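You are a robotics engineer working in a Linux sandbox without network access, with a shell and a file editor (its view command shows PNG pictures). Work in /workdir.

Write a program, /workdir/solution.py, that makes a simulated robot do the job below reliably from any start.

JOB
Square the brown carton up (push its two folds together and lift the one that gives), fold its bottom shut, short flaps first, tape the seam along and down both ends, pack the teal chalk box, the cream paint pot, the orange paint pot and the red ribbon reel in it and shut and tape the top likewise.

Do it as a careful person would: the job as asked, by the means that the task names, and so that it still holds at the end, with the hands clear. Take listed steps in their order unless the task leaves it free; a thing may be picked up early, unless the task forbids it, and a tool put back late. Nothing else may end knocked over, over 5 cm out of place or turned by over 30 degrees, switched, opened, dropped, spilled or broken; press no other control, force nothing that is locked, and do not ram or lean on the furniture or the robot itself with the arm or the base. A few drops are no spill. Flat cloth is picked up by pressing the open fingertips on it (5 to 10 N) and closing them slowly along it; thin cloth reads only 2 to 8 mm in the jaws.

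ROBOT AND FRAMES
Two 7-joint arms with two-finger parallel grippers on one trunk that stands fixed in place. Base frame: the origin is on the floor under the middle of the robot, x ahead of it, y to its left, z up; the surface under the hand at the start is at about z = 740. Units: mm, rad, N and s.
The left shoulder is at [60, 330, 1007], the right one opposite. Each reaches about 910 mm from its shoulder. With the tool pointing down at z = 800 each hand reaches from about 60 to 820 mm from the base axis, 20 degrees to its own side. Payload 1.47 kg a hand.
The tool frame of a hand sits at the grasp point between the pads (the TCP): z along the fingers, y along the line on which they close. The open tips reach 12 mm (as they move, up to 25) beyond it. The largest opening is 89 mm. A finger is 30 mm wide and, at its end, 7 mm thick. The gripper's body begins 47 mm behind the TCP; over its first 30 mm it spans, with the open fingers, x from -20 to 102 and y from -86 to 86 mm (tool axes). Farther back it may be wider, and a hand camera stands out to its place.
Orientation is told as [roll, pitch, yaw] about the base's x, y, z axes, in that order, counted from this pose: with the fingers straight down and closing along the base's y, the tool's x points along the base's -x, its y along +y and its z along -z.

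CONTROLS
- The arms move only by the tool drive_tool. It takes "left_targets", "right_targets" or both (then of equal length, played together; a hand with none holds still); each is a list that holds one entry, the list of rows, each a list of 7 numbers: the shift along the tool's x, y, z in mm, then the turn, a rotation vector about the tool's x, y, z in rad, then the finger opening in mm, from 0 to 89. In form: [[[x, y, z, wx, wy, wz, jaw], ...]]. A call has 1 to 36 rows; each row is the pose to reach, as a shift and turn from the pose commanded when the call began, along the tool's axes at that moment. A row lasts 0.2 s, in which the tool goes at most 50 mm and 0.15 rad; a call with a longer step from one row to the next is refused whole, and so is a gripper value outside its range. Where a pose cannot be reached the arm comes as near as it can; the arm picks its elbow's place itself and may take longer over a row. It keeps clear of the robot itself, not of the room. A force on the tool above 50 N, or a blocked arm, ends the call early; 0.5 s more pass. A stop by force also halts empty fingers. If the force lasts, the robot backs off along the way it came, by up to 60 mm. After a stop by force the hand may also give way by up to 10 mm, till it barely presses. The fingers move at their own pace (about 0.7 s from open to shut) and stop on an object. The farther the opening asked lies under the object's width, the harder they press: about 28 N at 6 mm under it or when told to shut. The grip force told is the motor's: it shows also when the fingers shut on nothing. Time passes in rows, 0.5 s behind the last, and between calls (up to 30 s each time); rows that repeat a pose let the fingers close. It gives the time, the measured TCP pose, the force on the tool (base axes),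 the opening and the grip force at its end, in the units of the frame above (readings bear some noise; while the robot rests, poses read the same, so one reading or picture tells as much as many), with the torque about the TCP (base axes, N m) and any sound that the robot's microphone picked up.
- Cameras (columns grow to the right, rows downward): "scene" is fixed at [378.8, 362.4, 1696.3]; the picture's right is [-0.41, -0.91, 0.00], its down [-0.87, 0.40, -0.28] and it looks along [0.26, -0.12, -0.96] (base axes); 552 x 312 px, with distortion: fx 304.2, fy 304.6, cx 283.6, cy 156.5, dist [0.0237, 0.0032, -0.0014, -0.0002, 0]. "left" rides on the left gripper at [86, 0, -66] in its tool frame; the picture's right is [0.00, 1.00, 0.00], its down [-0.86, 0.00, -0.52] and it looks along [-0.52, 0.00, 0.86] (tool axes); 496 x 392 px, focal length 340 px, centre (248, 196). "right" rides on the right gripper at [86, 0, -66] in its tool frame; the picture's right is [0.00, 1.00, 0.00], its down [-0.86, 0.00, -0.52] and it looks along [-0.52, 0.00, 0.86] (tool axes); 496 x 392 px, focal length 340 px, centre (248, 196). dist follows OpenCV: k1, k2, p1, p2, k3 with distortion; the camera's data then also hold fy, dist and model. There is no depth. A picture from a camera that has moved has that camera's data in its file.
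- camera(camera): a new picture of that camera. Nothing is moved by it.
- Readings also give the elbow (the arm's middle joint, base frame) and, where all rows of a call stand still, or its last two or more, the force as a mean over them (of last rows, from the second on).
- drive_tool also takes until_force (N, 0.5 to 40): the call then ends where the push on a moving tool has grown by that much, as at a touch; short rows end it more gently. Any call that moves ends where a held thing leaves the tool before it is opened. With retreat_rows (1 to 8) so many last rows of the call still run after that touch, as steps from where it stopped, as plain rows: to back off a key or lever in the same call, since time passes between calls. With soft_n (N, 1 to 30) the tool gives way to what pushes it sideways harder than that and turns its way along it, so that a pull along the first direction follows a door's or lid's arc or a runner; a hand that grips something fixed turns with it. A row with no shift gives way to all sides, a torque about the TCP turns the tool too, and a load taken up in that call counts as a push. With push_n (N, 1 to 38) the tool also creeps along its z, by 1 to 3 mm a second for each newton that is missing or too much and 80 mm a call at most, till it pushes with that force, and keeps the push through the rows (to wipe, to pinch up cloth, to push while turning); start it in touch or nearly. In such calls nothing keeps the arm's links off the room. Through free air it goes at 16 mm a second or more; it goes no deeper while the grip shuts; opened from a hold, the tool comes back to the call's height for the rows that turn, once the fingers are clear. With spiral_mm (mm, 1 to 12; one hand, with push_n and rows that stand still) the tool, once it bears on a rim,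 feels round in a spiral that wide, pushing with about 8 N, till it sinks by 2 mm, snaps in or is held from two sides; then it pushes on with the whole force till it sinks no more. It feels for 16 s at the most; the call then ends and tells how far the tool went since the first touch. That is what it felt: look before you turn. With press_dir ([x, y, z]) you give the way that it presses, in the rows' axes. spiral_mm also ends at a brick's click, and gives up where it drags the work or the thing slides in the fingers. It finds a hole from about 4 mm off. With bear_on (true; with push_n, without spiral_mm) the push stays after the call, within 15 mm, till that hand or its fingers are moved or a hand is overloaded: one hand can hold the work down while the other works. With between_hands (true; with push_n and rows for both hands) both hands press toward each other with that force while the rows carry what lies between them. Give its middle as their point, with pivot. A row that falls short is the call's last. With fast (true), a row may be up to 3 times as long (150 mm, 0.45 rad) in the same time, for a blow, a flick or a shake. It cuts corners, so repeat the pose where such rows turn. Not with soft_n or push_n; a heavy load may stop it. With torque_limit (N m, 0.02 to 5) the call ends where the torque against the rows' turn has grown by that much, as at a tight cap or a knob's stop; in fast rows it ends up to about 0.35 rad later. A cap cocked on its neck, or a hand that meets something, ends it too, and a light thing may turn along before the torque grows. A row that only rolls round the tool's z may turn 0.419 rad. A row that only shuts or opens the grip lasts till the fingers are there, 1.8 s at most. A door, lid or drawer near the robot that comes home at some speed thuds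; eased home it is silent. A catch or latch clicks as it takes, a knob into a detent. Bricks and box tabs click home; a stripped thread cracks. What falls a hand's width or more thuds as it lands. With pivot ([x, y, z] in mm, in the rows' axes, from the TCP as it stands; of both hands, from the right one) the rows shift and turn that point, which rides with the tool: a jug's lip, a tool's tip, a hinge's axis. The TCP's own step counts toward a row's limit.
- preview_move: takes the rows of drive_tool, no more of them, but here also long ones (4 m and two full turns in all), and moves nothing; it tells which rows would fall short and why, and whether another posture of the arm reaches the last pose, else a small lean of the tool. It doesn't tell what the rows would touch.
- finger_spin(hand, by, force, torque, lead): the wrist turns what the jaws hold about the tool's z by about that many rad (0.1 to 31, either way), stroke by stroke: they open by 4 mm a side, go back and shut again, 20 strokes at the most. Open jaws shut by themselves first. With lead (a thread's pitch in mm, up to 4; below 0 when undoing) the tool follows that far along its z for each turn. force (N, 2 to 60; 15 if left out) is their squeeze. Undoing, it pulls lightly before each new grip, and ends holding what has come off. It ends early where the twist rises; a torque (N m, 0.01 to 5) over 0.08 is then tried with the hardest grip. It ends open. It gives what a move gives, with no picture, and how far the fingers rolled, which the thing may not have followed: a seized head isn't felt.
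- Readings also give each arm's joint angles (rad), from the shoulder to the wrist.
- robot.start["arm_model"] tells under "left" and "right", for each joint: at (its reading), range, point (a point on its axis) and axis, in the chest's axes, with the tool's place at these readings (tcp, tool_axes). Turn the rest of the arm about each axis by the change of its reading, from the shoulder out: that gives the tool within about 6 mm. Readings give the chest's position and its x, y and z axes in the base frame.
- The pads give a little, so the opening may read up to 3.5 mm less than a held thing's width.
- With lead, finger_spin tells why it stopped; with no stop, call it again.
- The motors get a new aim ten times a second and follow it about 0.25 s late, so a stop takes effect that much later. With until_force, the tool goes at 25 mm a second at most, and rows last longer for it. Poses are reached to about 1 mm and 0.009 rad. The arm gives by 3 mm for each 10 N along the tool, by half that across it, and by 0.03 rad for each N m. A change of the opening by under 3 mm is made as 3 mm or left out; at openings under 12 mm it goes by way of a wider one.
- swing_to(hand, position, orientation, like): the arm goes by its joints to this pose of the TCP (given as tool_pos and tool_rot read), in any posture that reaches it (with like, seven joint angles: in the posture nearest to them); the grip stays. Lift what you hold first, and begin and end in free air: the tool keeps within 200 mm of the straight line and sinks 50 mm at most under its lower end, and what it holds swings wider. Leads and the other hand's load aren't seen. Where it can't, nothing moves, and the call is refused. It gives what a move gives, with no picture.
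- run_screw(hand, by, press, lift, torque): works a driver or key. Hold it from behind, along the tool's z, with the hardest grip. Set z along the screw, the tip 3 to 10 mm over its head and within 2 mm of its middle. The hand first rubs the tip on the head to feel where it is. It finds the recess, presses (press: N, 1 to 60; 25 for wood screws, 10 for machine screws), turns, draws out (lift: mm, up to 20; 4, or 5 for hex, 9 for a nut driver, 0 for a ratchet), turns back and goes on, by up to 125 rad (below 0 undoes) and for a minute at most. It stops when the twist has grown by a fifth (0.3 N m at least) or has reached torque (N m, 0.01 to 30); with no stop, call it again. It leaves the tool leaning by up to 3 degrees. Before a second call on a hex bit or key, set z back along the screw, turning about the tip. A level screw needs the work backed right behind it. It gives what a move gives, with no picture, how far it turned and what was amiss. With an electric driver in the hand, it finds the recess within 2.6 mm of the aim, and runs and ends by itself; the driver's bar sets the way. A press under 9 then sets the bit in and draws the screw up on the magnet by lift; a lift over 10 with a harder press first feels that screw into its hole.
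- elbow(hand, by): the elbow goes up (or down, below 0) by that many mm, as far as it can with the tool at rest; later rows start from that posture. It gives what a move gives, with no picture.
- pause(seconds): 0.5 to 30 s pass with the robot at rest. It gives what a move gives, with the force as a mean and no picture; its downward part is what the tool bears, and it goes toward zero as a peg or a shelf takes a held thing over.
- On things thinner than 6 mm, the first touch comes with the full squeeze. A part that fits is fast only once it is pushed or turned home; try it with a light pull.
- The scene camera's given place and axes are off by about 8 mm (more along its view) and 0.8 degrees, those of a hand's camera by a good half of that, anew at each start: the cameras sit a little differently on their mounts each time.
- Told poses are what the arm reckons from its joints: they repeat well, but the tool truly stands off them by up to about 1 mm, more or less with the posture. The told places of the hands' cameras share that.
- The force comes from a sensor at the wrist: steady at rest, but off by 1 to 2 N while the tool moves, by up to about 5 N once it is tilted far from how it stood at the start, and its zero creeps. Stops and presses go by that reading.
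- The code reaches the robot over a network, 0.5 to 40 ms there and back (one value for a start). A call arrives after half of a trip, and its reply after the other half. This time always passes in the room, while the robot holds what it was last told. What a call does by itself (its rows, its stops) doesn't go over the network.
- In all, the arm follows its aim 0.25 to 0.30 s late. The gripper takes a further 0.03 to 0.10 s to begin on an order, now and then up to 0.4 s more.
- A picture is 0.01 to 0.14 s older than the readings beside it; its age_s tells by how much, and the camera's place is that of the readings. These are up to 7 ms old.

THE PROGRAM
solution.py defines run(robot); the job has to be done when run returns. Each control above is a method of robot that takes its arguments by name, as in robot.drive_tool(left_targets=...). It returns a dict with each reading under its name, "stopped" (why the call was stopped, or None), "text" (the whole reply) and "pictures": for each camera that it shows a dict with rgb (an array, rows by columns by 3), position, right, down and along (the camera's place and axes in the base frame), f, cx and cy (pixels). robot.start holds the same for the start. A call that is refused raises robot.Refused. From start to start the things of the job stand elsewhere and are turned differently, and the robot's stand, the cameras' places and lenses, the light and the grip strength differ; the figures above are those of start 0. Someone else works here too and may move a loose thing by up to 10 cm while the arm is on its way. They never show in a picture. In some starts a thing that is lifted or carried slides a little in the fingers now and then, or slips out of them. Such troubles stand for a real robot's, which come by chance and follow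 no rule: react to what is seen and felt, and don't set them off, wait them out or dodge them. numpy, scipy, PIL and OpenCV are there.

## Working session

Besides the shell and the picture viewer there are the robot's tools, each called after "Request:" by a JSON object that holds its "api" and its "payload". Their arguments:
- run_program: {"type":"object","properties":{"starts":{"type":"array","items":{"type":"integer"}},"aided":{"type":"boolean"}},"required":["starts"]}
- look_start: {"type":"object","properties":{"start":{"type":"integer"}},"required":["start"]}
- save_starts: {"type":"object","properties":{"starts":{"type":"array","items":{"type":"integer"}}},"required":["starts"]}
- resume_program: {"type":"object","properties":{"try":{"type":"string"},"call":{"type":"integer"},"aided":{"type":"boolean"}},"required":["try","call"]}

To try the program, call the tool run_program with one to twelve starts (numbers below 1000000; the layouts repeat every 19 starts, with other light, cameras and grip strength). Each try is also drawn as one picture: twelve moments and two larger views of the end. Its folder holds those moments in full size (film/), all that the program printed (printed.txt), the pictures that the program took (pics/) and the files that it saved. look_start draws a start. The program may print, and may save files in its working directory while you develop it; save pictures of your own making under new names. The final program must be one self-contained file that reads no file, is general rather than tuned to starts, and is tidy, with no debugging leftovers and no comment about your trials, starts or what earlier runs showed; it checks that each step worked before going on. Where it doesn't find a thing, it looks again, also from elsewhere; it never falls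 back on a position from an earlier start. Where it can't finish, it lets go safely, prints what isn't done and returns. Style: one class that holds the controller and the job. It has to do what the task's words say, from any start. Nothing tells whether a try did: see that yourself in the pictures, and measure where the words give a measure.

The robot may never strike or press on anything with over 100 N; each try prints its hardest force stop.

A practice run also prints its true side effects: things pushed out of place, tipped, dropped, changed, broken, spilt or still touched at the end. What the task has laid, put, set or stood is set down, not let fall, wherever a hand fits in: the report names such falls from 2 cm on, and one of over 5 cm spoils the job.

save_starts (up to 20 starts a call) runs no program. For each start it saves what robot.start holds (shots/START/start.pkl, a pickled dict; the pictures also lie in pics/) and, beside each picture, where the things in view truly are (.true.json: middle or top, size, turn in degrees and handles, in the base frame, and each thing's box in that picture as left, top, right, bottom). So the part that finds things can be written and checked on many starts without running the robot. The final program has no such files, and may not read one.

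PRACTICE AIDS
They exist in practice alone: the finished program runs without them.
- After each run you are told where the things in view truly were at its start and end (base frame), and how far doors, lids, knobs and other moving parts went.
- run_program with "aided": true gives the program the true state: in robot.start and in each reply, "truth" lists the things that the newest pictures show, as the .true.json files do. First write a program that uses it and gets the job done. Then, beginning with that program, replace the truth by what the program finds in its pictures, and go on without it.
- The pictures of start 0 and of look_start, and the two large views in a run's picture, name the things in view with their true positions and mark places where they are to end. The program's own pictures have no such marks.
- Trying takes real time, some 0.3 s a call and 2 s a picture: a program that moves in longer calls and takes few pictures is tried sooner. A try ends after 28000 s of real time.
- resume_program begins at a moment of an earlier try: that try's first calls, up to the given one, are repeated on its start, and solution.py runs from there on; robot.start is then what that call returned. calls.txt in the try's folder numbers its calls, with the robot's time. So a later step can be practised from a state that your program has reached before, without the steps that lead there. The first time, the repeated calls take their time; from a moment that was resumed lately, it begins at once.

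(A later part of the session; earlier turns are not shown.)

```bash
cd /workdir && cat dev/hook.py; cat dev/gl.sh; cat src/e_square.py
```

```text
import types, builtins, pickle, time, sys, traceback
np.set_printoptions(precision=1, suppress=True, linewidth=200)
def log(*a):
    with open('log.txt', 'a') as f: builtins.print(*a, file=f)
def caller():
    f = sys._getframe(2); out = []
    while f and len(out) < 2:
        n = f.f_code.co_name
        if n not in ('play', 'move', 'move_both', 'shift', 'note', 'fly', 'look', 'wrapped', 'touch', 'press', 'grip', '<listcomp>', '<genexpr>', 'roll'): out.append(n)
        f = f.f_back
    return '<'.join(out)
I = lambda v: np.round(v).astype(int)
class Dev(CartonJob):
    verbose = ()
    def __init__(s, robot):
        s.n = 0; s.truth = {}; s.lt = []; s.np = 0
        s.keep(robot.start)
        super().__init__(robot)
        inner = robot.swing_to
        def swing_to(**k):
            q = s.joints(k['hand'])
            try: r = inner(**k)
            except robot.Refused as e: log('  #%d REFUSED' % s.n, k['hand'], I(q * 10), I(vec(*k['like']) * 10), str(e)[:90]); raise
            if np.abs(vec(*r[k['hand'] + '_joint angles']) - k['like']).max() > .15: log('  #%d SWING' % s.n, k['hand'], I(q * 10), I(vec(*k['like']) * 10), I(vec(*r[k['hand'] + '_joint angles']) * 10))
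            return r
        s.robot = types.SimpleNamespace(**{n: getattr(robot, n) for n in ('start', 'drive_tool', 'camera', 'Refused', 'pause', 'elbow', 'preview_move')}, swing_to=swing_to)
    def keep(s, rep):
        s.lt = rep.get('truth') or []
        for t in s.lt: s.truth[t['name']] = t
    def note(s, rep):
        s.n += 1; s.keep(rep); who = caller()
        if rep.get('stopped') and 'as much as was asked' not in rep['stopped']: log('  #%d STOP' % s.n, who, rep['stopped'][:90])
        for l in rep['text'].split('\n'):
            if 'out of reach' in l: log('  #%d SHORT' % s.n, who, l[:5], l[l.find('row'):][:130])
        for k in rep:
            if 'hardest' in k and rep[k] != s.__dict__.get('hard'): s.hard = rep[k]; log('  #%d >>' % s.n, who, k, rep[k], I(vec(*rep['left_elbow'])), I(vec(*rep['right_elbow'])))
        r = super().note(rep)
        if 'lay_tape' in who: s.__dict__.setdefault('rips', []).append({None: '.'}.get(rep.get('heard') or None) or ''.join(w[0] for w in rep['heard'].split(', ')) + ' '); s.q1 = max(s.__dict__.get('q1', 0), abs(s.joints('right')[0]))
        if s.side:
            m = s.wall_room(s.joints('left'))
            if m < 20: log('  #%d WALL %.0f' % (s.n, m), who, I(s.joints('left') * 10), I(s.pose('left')[0]))
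        if 'set_elbow' in who: s.swings = s.__dict__.get('swings', 0) + 1
        big = max(np.linalg.norm(s.force(h)) for h in HANDS) > 32
        if big or any(v in who for v in s.verbose) or (rep.get('heard') and 'rip' not in rep['heard']):
            log('  #%d' % s.n, who[:12], 'S' if rep['stopped'] else '', *['%s%s F%s w%.0f' % (h[0], I(s.pose(h)[0]), s.force(h), s.width(h)) for h in HANDS], rep.get('heard') or '', s.cs())
        return r
    def cs(s):
        T = {t['name']: t for t in s.lt}; c = T.get('brown carton')
        a = ' '.join('%s%s=%.0f' % (n[13], {'bott': 'B', 'top ': 'T', 'wall': 'W'}[n.split(' ', 3)[3][:4]], t['now']) for n, t in sorted(T.items()) if 'now' in t and n.startswith('brown carton') and abs(t['now']) >= 1 and 'back wall' not in n and 'right wall' not in n)
        return ('C%s y%d t%d ' % (I(c['centre']), c['yaw'], c['tilt']) if c else '') + a
    def view(s, hand):
        rep = s.robot.camera(camera=hand); s.n += 1; s.keep(rep); p = rep['pictures'][hand]
        pickle.dump((dict(p), s.lt, {k: v for k, v in s.now.items() if k.startswith(('left', 'right'))}, s.mount, s.grey), open('v_%03d%s.pkl' % (s.n, hand[0]), 'wb'))
        return s.develop(hand, p)
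    def fit(s, shape, *a, **k):
        r = super().fit(shape, *a, **k); s.share = r[1]; s.last = r[0]; s.__dict__.setdefault('shares', []).append(round(float(r[1]), 2)); return r
    def belied(s, *a):
        s.bel = super().belied(*a); return s.bel
    def locate(s, *a, **k):
        s.shares = []; return super().locate(*a, **k)
    def state(s):
        pickle.dump({k: (v.__name__ if k == 'shape' and v else v) for k, v in s.__dict__.items() if k not in ('earlier', 'robot', 'now', 'lt', 'truth', 'move', 'move_both')}, open('s_%03d.pkl' % s.n, 'wb'))
def spy(name, show):
    inner = getattr(CartonJob, name)
    def wrapped(s, *a, **k):
        try: r = inner(s, *a, **k)
        except Exception as e:
            if not getattr(e, 'told', 0): log('#%d' % s.n, name, 'RAISED', repr(e), '%.2f %.2f' % (s.__dict__.get('share', 0), s.__dict__.get('bel', 0)), s.cs()); e.told = 1
            raise
        log('#%d' % s.n, name, *show(s, r, *a)); s.state(); return r
    setattr(Dev, name, wrapped)
def thing(s, name):
    t = s.truth.get('red tape gun' if 'gun' in name else name)
    return (I(t['centre']), t.get('yaw'), t.get('tilt')) if t else None
def err(s, name):
    t = s.truth.get('red tape gun' if 'gun' in name else name); p = s.places.get(name)
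    return None if t is None or p is None else '%s%s' % (name[:3], I(np.r_[p[:2] - t['centre'][:2], wrap(2 * (p[2] - t['yaw'])) / 2 if name[:3] in ('tap', 'tea') else 0]))
def seat_truth(s):
    g = [t for t in s.lt if t['name'] == 'red tape gun']
    if not g: return None
    p, R = s.pose('right'); c = R.T @ (vec(*g[0]['centre']) - p); h = R.T @ (vec(*g[0]['handles'][0]) - p); d = c - h
    ga = math.degrees(math.atan2(d[2], d[0])); RG = tool(0, ga)
    return '%.1f %s' % (ga, (-RG @ c + vec(-93.8, -17, 0) - RG @ h) / 2)
spy('survey', lambda s, r: (s.carton, s.front, s.side, s.leaflet, *[err(s, n) for n in s.places]))
spy('find_carton', lambda s, r, *a: (s.shape.__name__, s.carton, s.shares, s.cs()))
spy('place_for_blank', lambda s, r: (r,))
spy('place_for_carton', lambda s, r: (r,))
spy('take_folds', lambda s, r: (r and round((r[1] - r[0]) @ along(s.carton[2])),))
spy('carry', lambda s, r, *a: (True, I(s.joints('left') * 10), I(s.joints('right') * 10), 'swings', s.__dict__.get('swings')))
spy('find', lambda s, r, n: (n, r, err(s, n), *((s.gun_rest, thing(s, n)) if 'gun' in n else (s.sizes[n], thing(s, n)))))
spy('take_gun', lambda s, r: (s.places['tape gun'], seat_truth(s)))
spy('measure_seat', lambda s, r: (s.seat[0], '%.1f' % math.degrees(math.atan2(s.seat[1][0, 2], -s.seat[1][2, 2])), '%.2f' % s.share, 'true', seat_truth(s), I(s.joints('right') * 10)))
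spy('put_gun_back', lambda s, r: (thing(s, 'gun'),))
spy('is_taped', lambda s, r, *a: (np.round(s.shown, 2).tolist(),))
spy('check_carton', lambda s, r, *a: ('%.2f' % s.bel,))
for n in ('lay_gun_home', 'slide', 'fetch_gun'): spy(n, lambda s, r, *a: (s.gun_rest, thing(s, 'gun'), s.cs()[:20]))
spy('let_go', lambda s, r: ())
for n in ('square_up', 'stand_up', 'shut', 'tape', 'turn_over', 'pack'): spy(n, lambda s, r: ('OK',))
spy('pick', lambda s, r, n, *a: (n, s.width('left'), I(s.joints('left') * 10)))
spy('put_in', lambda s, r, n, *a: (n, thing(s, n), s.cs()))
spy('contents', lambda s, r: ({n[:3]: (len(p), *I(p.mean(0)).tolist()) for n, p in r.items()}, [(t['name'][:3], t['tilt']) for t in s.lt if t['name'] in GOODS and t['tilt'] > 3]))
for n in ('fold_flaps', 'hold_flaps'): spy(n, lambda s, r: (s.cs(),))
spy('lay_tape', lambda s, r: (''.join(s.__dict__.pop('rips')), 'q1=%.1f' % s.__dict__.pop('q1')))
def restore(j, path):
    d = pickle.load(open(path, 'rb')); d['shape'] = globals().get(d['shape']); j.__dict__.update(d)
def resumed(robot, run, n):
    robot.start['arm_model'] = pickle.load(open('/workdir/sv/%s/start.pkl' % (int(run.split('start')[1]) % 19), 'rb'))['arm_model']
    j = Dev(robot); restore(j, '/workdir/runs/%s/s_%03d.pkl' % (run, n)); return j
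def split_moves(j):
    mv, mb = j.move, j.move_both
    def move(hand, *ways, **k): return all([mv(hand, w, **k) for w in ways])
    def move_both(*pairs, **k): return all([mb(p, **k) for p in pairs])
    j.move, j.move_both = move, move_both
def drops(j, kinds):
    for kind, part in kinds:
        j.park('left'); j.take_gun()
        goal = j.roller_way(145, -55, 88, -130) if kind == 'out' else j.roller_way(40, 50, 80, -170)
        rows = j.flight('right', goal, 1000, 0.6); rows = rows[:max(2, int(len(rows) * part))]
        j.held.clear(); j.play({'right': rows}); p = j.pose('right')[0]; j.grip('right', 89); j.robot.pause(seconds=2); j.n += 1
        j.places['tape gun'] = vec(p[0], p[1], 0); log('DROP', kind, part, I(p))
        j.attempt(lambda: (j.find_carton_afresh(), j.park('left'), j.fetch_gun(), j.find_carton_afresh())); j.gun_home = None; j.shut()
def prefix(j):
    for step in (j.survey, j.square_up, j.stand_up, j.shut): j.attempt(step)
def trace(j, hand='right', n=2):
    pl = j.play
    def play(paths, **k):
        if 'until_force' in k or len(paths) > 1 or j.width(hand) > 30: return pl(paths, **k)
        rows = paths[hand]
        for i in range(0, len(rows), n):
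            pl({hand: rows[i:i + n]}, **k); g = j.truth['red tape gun']; p, R = j.pose(hand)
            c = R.T @ (vec(*g['centre']) - p); h = R.T @ (vec(*g['handles'][0]) - p)
            log(i, I(p), 'h', I(h), 'c', I(c), g['tilt'], j.force(hand), j.width(hand))
            if j.width(hand) < 10: raise KeyError
        return True
    j.play = play
#!/bin/bash
# gun log summary
for d in /workdir/runs/$1*; do echo "== $d"; grep -E "DROP|lay_gun|slide|fetch_gun|STOP|RAISED|find tape|>>|SHORT|WALL|Error" $d/log.txt | sed 's/ [a-z][BTW]=[-0-9]*//g; s/array//g; s/  */ /g; s/find tape gun \[[^]]*\] tap/f/; s/the commanded pose.*//; s/Unfinished//; s/[()]//g' | awk '{k=$0; sub(/^ ?#[0-9]+ /,"",k); sub(/^f\[[^]]*\]/,"",k); if(k!=p) print; p=k}' | cut -c1-${3:-110} | head -${2:-30}; done
    # Squaring the carton up

    @staticmethod
    def fold_ways(values, height=0.0):
        """Both hands just outside the two folds of the lying tube."""
        middle, u, _ = axes(values, height)
        half = u * (LENGTH / 2 + WIDTH / 2 * cos(values[3]) + 5)
        rise = Z * WIDTH * (sin(values[3]) - sin(FLAT))
        return palm(middle - half, -u, 5), palm(middle + half + rise, u, 15, camera=-1)

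    @staticmethod
    def side_way(hand, at, half, pitch, tilt=24.0):
        """A hand on its side of something at (x, y, z, yaw), the fingers raised by pitch from straight down."""
        out = along(at[3] + (90 if hand == 'left' else -90))
        return palm(vec(*at[:3]) + out * half, out, tilt, along(at[3]) * sin(pitch) - Z * cos(pitch))

    def place_for_blank(self):
        """The place nearest to the blank where there is room to open it and to stand it up."""
        def option(place):
            middle, u, v = axes(place)
            leaning = [(*(middle + u * (SLIDE - 189 - rise) + v * b + Z * rise), 1)
                       for rise in (20, 55) for b in range(-120, 121, 20)]
            opened = (*(middle + u * (SLIDE - 75) + Z * 88), place[2] + 90)
            ways = zip(self.fold_ways((*place, FLAT)), (self.side_way(hand, opened, 140, 40, 36) for hand in HANDS))
            away = np.linalg.norm(place - self.carton[:3])
            cost = (away > 0) * 5 + away / 60 + abs(place[2] + 90) / 6 + abs(place[1] - 50) / 60
            return place, cost, [self.rim_balls(place, 372, 248), leaning], dict(zip(HANDS, ways))

        nearest = max(self.front + 118, 420)
        places = [vec(*place) for place in itertools.product(
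            np.arange(nearest, max(nearest + 1, 601), 20), range(-40, 161, 15), range(-104, -75, 7))]
        fine = np.array(list(itertools.product(range(-12, 13, 6), range(-8, 9, 4), range(-4, 5, 2))))
        places = list(self.choose(map(option, places), self.obstacles())[0] + fine)
        if abs(self.carton[2] + 90) < 19 and nearest - 15 < self.carton[0] < 615:
            places.append(self.carton[:3])
        return self.choose(map(option, places), self.obstacles())[0]

    def drag_route(self, goal):
        """Places that the blank passes on its way to a goal, turning where there is room."""
        def option(pivot):
            stops = np.array([self.carton[:3], (*pivot, self.carton[2]), (*pivot, goal[2]), goal])
            route = [a + (b - a) * part for a, b in zip(stops, stops[1:]) for part in np.arange(1, 9) / 8]
            length = np.linalg.norm(np.diff(stops[:, :2], axis=0), axis=1).sum()
            return route, length / 50, [self.rim_balls(place, 372, 248) for place in route[3:]], {}

        pivots = [goal[:2] + (dx, dy) for dx in range(-60, 41, 20) for dy in range(-80, 81, 20)]
        return self.choose([option(pivot) for pivot in pivots if pivot[0] > self.front + 85], self.obstacles())[0]

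    def drag_blank(self, goal):
        """Slides the blank towards a place under the fingertips of both hands."""
        swing = np.clip(wrap(goal[2] - self.carton[2]), -90, 90)
        route = self.drag_route(vec(*goal[:2], self.carton[2] + swing))

        def tips(place, heights):
            yaw = place[2] - self.carton[2] - swing / 2
            return tuple((vec(*place[:2], height) + along(yaw + side) * 95, tool(yaw), 0)
                         for side, height in zip((90, -90), heights))

        above = TABLE + tip_reach(0) + 20 + WIDTH * sin(self.carton[3])
        self.approach(1000, **dict(zip(HANDS, tips(self.carton, (above + 130, above + 130)))))
        self.move_both(tips(self.carton, (above + 50, above + 50)), step=20)
        self.feel_down(tips(self.carton, (above, above)))
        zero = {hand: self.force(hand) for hand in HANDS}
        if all(self.touch(hand, -Z * 22, 3) for hand in HANDS):
            for hand in HANDS:
                self.press(hand, -Z, 6.5, 0.25, zero[hand])
            heights = [self.aim[hand][0][2] for hand in HANDS]
            self.move_both(*(tips(place, heights) for place in route), step=10, spin=0.06)
            self.carton[:3] = route[-1]
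        self.rise(40)

    def rise(self, by):
        self.move_both([raised(self.aim[hand], by) for hand in HANDS], step=20)

    def take_folds(self):
        """Sets the fingertips against the two folds; returns the points where they touch, or None."""
        u = along(self.carton[2])
        self.approach(1000, **dict(zip(HANDS, self.fold_ways(self.carton, 130))))
        self.move_both(self.fold_ways(self.carton, 60), step=20)
        self.feel_down(self.fold_ways(self.carton, 12))
        for hand, way, corner, clear in zip(HANDS, self.fold_ways(self.carton), (3.3, 9.8), (0.5, 2.0)):
            if hand == 'left' or self.carton[3] < FLAT + 2:
                if not self.touch(hand, -Z * 19, 3) or self.aim[hand][0][2] > way[0][2] + corner + 4:
                    return None
                self.shift(hand, Z * clear)
            else:
                self.shift(hand, -Z * 2.5)
        self.shift('left', u * 5, step=3)
        if not self.touch('right', -u * 25, 4 if self.carton[3] < 15 else 1.5):
            return None
        return [self.aim[hand][0] + self.aim[hand][1] @ vec(side * FINGER_EDGE, 0, tip_reach(60))
                for hand, side in zip(HANDS, (-1, 1))]

    def open_tube(self, left, right, slide):
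        """Pushes the folds together and lifts the right one until the walls stand upright."""
        u, start = along(self.carton[2]), max(FLAT, self.carton[3])
        hinge = right - (u * cos(start) + Z * sin(start)) * WIDTH

        def squeezing(angle, preload, tilt, slid):
            lift = 30 * (sin(tilt) - sin(5))
            angle -= math.degrees(math.asin(lift / LENGTH))
            low = left + u * slid * slide + Z * lift
            high = hinge + u * slid * slide + (u * cos(angle) + Z * sin(angle)) * WIDTH - Z * min(2, angle / 20)
            inward = unit(high - low) * preload
            return palm(low + inward * (1, 1, 0), -u, tilt), palm(high - inward, u, 15, camera=-1)

        stages = [(6, 13, 5, 0), (10, 11, 5, 0), (15, 8, 5, 0), (20, 6, 5, 0), (30, 4, 5, 0),
                  (45, 2, 5, 0.18), (60, 1, 5, 0.45), (75, 1, 9, 0.82), (88, 1, 15, 1)]
        stages = [stage for stage in stages if stage[0] > start]
        stages = [(start, stages[0][1], 5, 0)] * 3 + stages
        if not self.move_both(*(squeezing(*stage) for stage in stages), step=5, spin=0.04):
            return False
        return self.move('right', palm(hinge + u * (slide + 7) + Z * 144.5, u, 15, camera=-1), step=3)

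    def bend_past_square(self, corner):
        """The left hand takes over on the upper wall and leans the tube over, so that it springs back to square."""
        u = along(self.carton[2])
        landing = (vec(*corner[:2], TABLE + WIDTH + 2 * CARD + tip_reach(0)) + u * 38, tool(self.carton[2] + 180), 0)
        start = self.aim['left'][0]
        self.move('left', (start - u * 12 - Z * 3, None, 64), (start - u * 28 + Z * 60,), (start - u * 28 + Z * 185,),
                  raised(landing, 20), step=20, rest=4)
        zero = self.force('left')
        self.move('left', raised(landing, -2), step=5, rest=3)
        if not self.press('left', -Z, 11, 0.3, zero, 1.5):
            return
        start = self.aim['right'][0]
        self.move('right', (start + u * 20 + Z * 5, None, 66), (start + u * 40 + Z * 60,), step=10)

        def arc(first, angles):
            return [(self.aim['left'][0] + (u * (cos(a) - cos(first)) + Z * (sin(a) - sin(first))) * WIDTH,)
                    for a in angles]

        self.move('left', *arc(87, range(89, 138, 2)), step=6, rest=4, push_n=11)
        self.sync()
        self.shift('left', Z * 2)
        self.move('left', *arc(135, range(132, 94, -3)), step=8)
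        self.shift('left', Z * 25, step=5)

    def square_up(self):
        for _ in range(10):
            if 74 < self.carton[3] < 108:
                return
            flat = self.carton[3] < 12
            goal = self.place_for_blank() if flat else self.carton[:3]
            guesses = [self.carton]
            if not np.array_equal(goal, self.carton[:3]):
                self.drag_blank(goal)
            else:
                slide = SLIDE if flat else 0.0
                folds = self.take_folds()
                if folds and self.open_tube(*folds, slide):
                    u = along(self.carton[2])
                    self.bend_past_square(folds[0] + u * slide)
                    guesses = [(*(folds[0] + u * (slide + 105 + 75 * cos(corner)))[:2], self.carton[2], corner)
                               for corner, in FORMS[lying_tube]]
                self.rise(50)
            self.find_carton(lying_tube, *guesses, spread=(20, 20, 8, 10 if len(guesses) > 1 or not flat else 0.5))
        raise Unfinished("the carton didn't open")

    # Turning the carton

    def place_for_carton(self):
        """The place with room for folding, taping, turning over and packing."""
        def option(place):
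            floor, u, v = axes(place)
            ring = [(*(floor + along(a) * 138 + Z * 10), 2) for a in range(0, 360, 10)]
            roll = [(*(floor + u * (198 + 45 * cos(a)) + v * b + Z * (147 + 45 * sin(a))), 9)
                    for a in (-90, -60, -30, 0, 30) for b in (-16, 16)]
            ways = {hand: [self.side_way(hand, (*(floor + Z * rise), yaw), half, -45) for rise, yaw, half in (
                (124, 0, 135), (113, place[2], 100), (51, place[2], 100))] for hand in HANDS}
            ways['left'] += [self.packing_way(name, slot, place) for name, (_, _, slot) in GOODS.items()]
            ways['right'] += [gun_pose(GUN_SEAT, floor + u * s + Z * (level + h), u, slope) for level in (103, 175)
                              for s, h, slope in ((125, 15, 88), (140, -49, 88), (-134, -12, 34), (-120, -42, 34))]
            cost = abs(place[0] - 510) / 25 + abs(place[1] - 45) / 25 + abs(place[2] + 14) / 2 + abs(floor @ v - 175) / 20
            return place, cost, [ring, roll], ways

        nearest = max(self.front + 110, 440)
        places = itertools.product(np.arange(nearest, max(nearest + 1, 571), 15), range(0, 121, 15), (-10, -14, -18))
        # The taping arm clears the robot's body only where the seam's line passes it on the left.
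        places = [vec(*place) for place in places if 140 < vec(*place[:2], 0) @ along(place[2] + 90) < 210]
        return self.choose(map(option, places), self.obstacles())[0]

    def rows_through(self, ways):
        return [row for a, b in zip(ways, ways[1:]) for row in self.between(a, b, self.rows_for(a, b, 25, 0.1))]

    def carrying_style(self, hand, stages, half, angle):
        """The hand's easiest way points through stages (place, part done, gap), as a function of the squeeze."""
        def style(pitch, first, last):
            def way(at, part, gap):
                raising = pitch + angle * (0.5 - part) / (2 if gap > 30 else 1)
                return self.side_way(hand, at, half + gap, raising, first + (last - first) * min(1, part * 1.2))
            return lambda squeeze=0.0: [way(at, part, gap or -squeeze) for at, part, gap in stages]

        def merit(ways):
            first, rows = ways()[0], self.rows_through(ways())
            q = self.inverse(hand, *first[:2])
            if q is None:
                return -2000
            ease, _, course = self.best_posture(hand, first, q, rows)
            balls = [self.hand_balls(*row) for row in rows] + [self.arm_balls(hand, q) for q in course[::3]]
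            return ease + 2 * min(15, self.gap(np.vstack(balls), self.obstacles()))

        best = (-np.inf, None)
        for values in itertools.product((0, -10, -20, 10) if angle else (0, 15, -15, 30, -30), (24, 36, 48), (24, 36)):
            if best[0] < 28:
                best = max(best, (merit(style(*values)), style(*values)), key=lambda pair: pair[0])
        return best[1]

    def carry(self, start, end, half, height, angle=0, clear=22.0):
        """Takes the carton between both hands from start to end, (x, y, z, yaw), and tips its far side down by angle."""
        up, side = vec(0, 0, 1, 0), along(start[3] + 90)
        high = [vec(*at[:2], height, at[3]) for at in (start, end)]
        stages = [(start + up * 150, 0, 35), (start + up * 50, 0, clear), (start, 0, clear), (start, 0, 0)]
        stages += [(high[0] + (high[1] - high[0]) * k / 12, k / 12, 0) for k in range(13)]
        stages += [(end + up * 5, 1, 0), (end, 1, 0), (end, 1, 3), (end, 1, 22), (end + up * 130, 1, 35)]
        styles = [self.carrying_style(hand, stages, half, angle) for hand in HANDS]

        def pairs(first, last, squeeze=0.0):
            return list(zip(*(ways(squeeze) for ways in styles)))[first:last]

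        def distance(pair):
            return sum(self.rows_for(self.aim[hand], way, 1, 0.01) for hand, way in zip(HANDS, pair))

        self.ensure(self.fly(1050, **dict(zip(HANDS, pairs(0, 1)[0]))), "the carton can't be reached")
        for hand, ways in zip(HANDS, styles):
            self.set_elbow(hand, self.rows_through(ways()))
        self.check_carton(*HANDS)
        squeeze, force = -1.0, 0.0
        try:
            self.feel_down(*pairs(1, 3))
            self.move_both(*pairs(2, 3), rest=3)
            zero = self.force('left') - self.force('right')
            self.move_both(*pairs(3, 4, -2), step=6)
            while force < 7.5 and squeeze < 11:
                squeeze += np.clip((9 - force) * 0.5, 1, 3)
                self.move_both(*pairs(3, 4, squeeze), step=2, rest=3)
                force = (self.force('left') - self.force('right') - zero) @ side / 2
            self.ensure(force > 5, "the hands didn't get hold of the carton")
            self.ensure(self.move_both(*pairs(4, -4, squeeze), step=12, spin=0.07), "the carton couldn't be carried")
        except Unfinished:
            passed = pairs(0, -4, squeeze)
            self.move_both(*passed[np.argmin([distance(pair) for pair in passed])::-1], step=10, spin=0.07)
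            raise
        self.move_both(*pairs(-4, -2, squeeze), step=2)
        self.move_both(*pairs(-2, None), step=15)

    def find_carried(self, shape, values):
        self.earlier = (self.shape, self.carton)
        self.shape, self.carton = shape, vec(*values)
        self.find_carton(shape, values)
        self.earlier = None

    def stand_up(self):
        """Stands the tube on its top flaps, bottom up."""
        if self.shape is lying_tube:
            self.square_up()
            self.station = self.place_for_carton()
            x, y, yaw, corner = self.carton
            self.carry(vec(x, y, TABLE + CARD + sin(corner) * WIDTH / 2, yaw + 90),
                       vec(*self.station[:2], TABLE + WAIST[standing_tube], 0), 113.5, TABLE + 155, 90,
                       18 + WIDTH / 2 * abs(cos(corner)))
            self.find_carried(standing_tube, (*self.station[:2], -90, *OPEN))

    def bring_to_station(self):
        """Sets the carton on its place; from far round it is first held by its ends and turned halfway."""
        level = TABLE + WAIST[self.shape] + 10
        halfway = sum(heading(self.station - self.chain[hand]['point'][0]) for hand in HANDS) / 2 - 45
        for _ in range(4):
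            place = self.carton[:3]
            if np.linalg.norm(place[:2] - self.station[:2]) < 14 and abs(place[2] - self.station[2]) < 3:
                return
            across, half, goal = (90, 113.5, halfway) if place[2] < halfway - 5 else (0, 78.5, self.station[2])
            self.carry(vec(*place[:2], level, place[2] + across), vec(*self.station[:2], level, goal + across),
                       half, level + 12)
            self.find_carried(self.shape, (*self.station[:2], goal, *self.carton[3:]))
        raise Unfinished("the carton couldn't be brought to its place")

    def turn_over(self):
        """Tips the carton onto its far end and from there onto its taped bottom."""
        for before, after, form in ((standing_tube, carton_on_end, (90,)), (carton_on_end, upright_carton, OPEN)):
            if self.shape is before:
                self.carry(vec(*self.carton[:2], TABLE + WAIST[before], self.carton[2]),
                           vec(*self.station[:2], TABLE + WAIST[after], self.station[2]), 78.5, TABLE + 178, 90)
                self.find_carried(after, (*self.station, *form))
```

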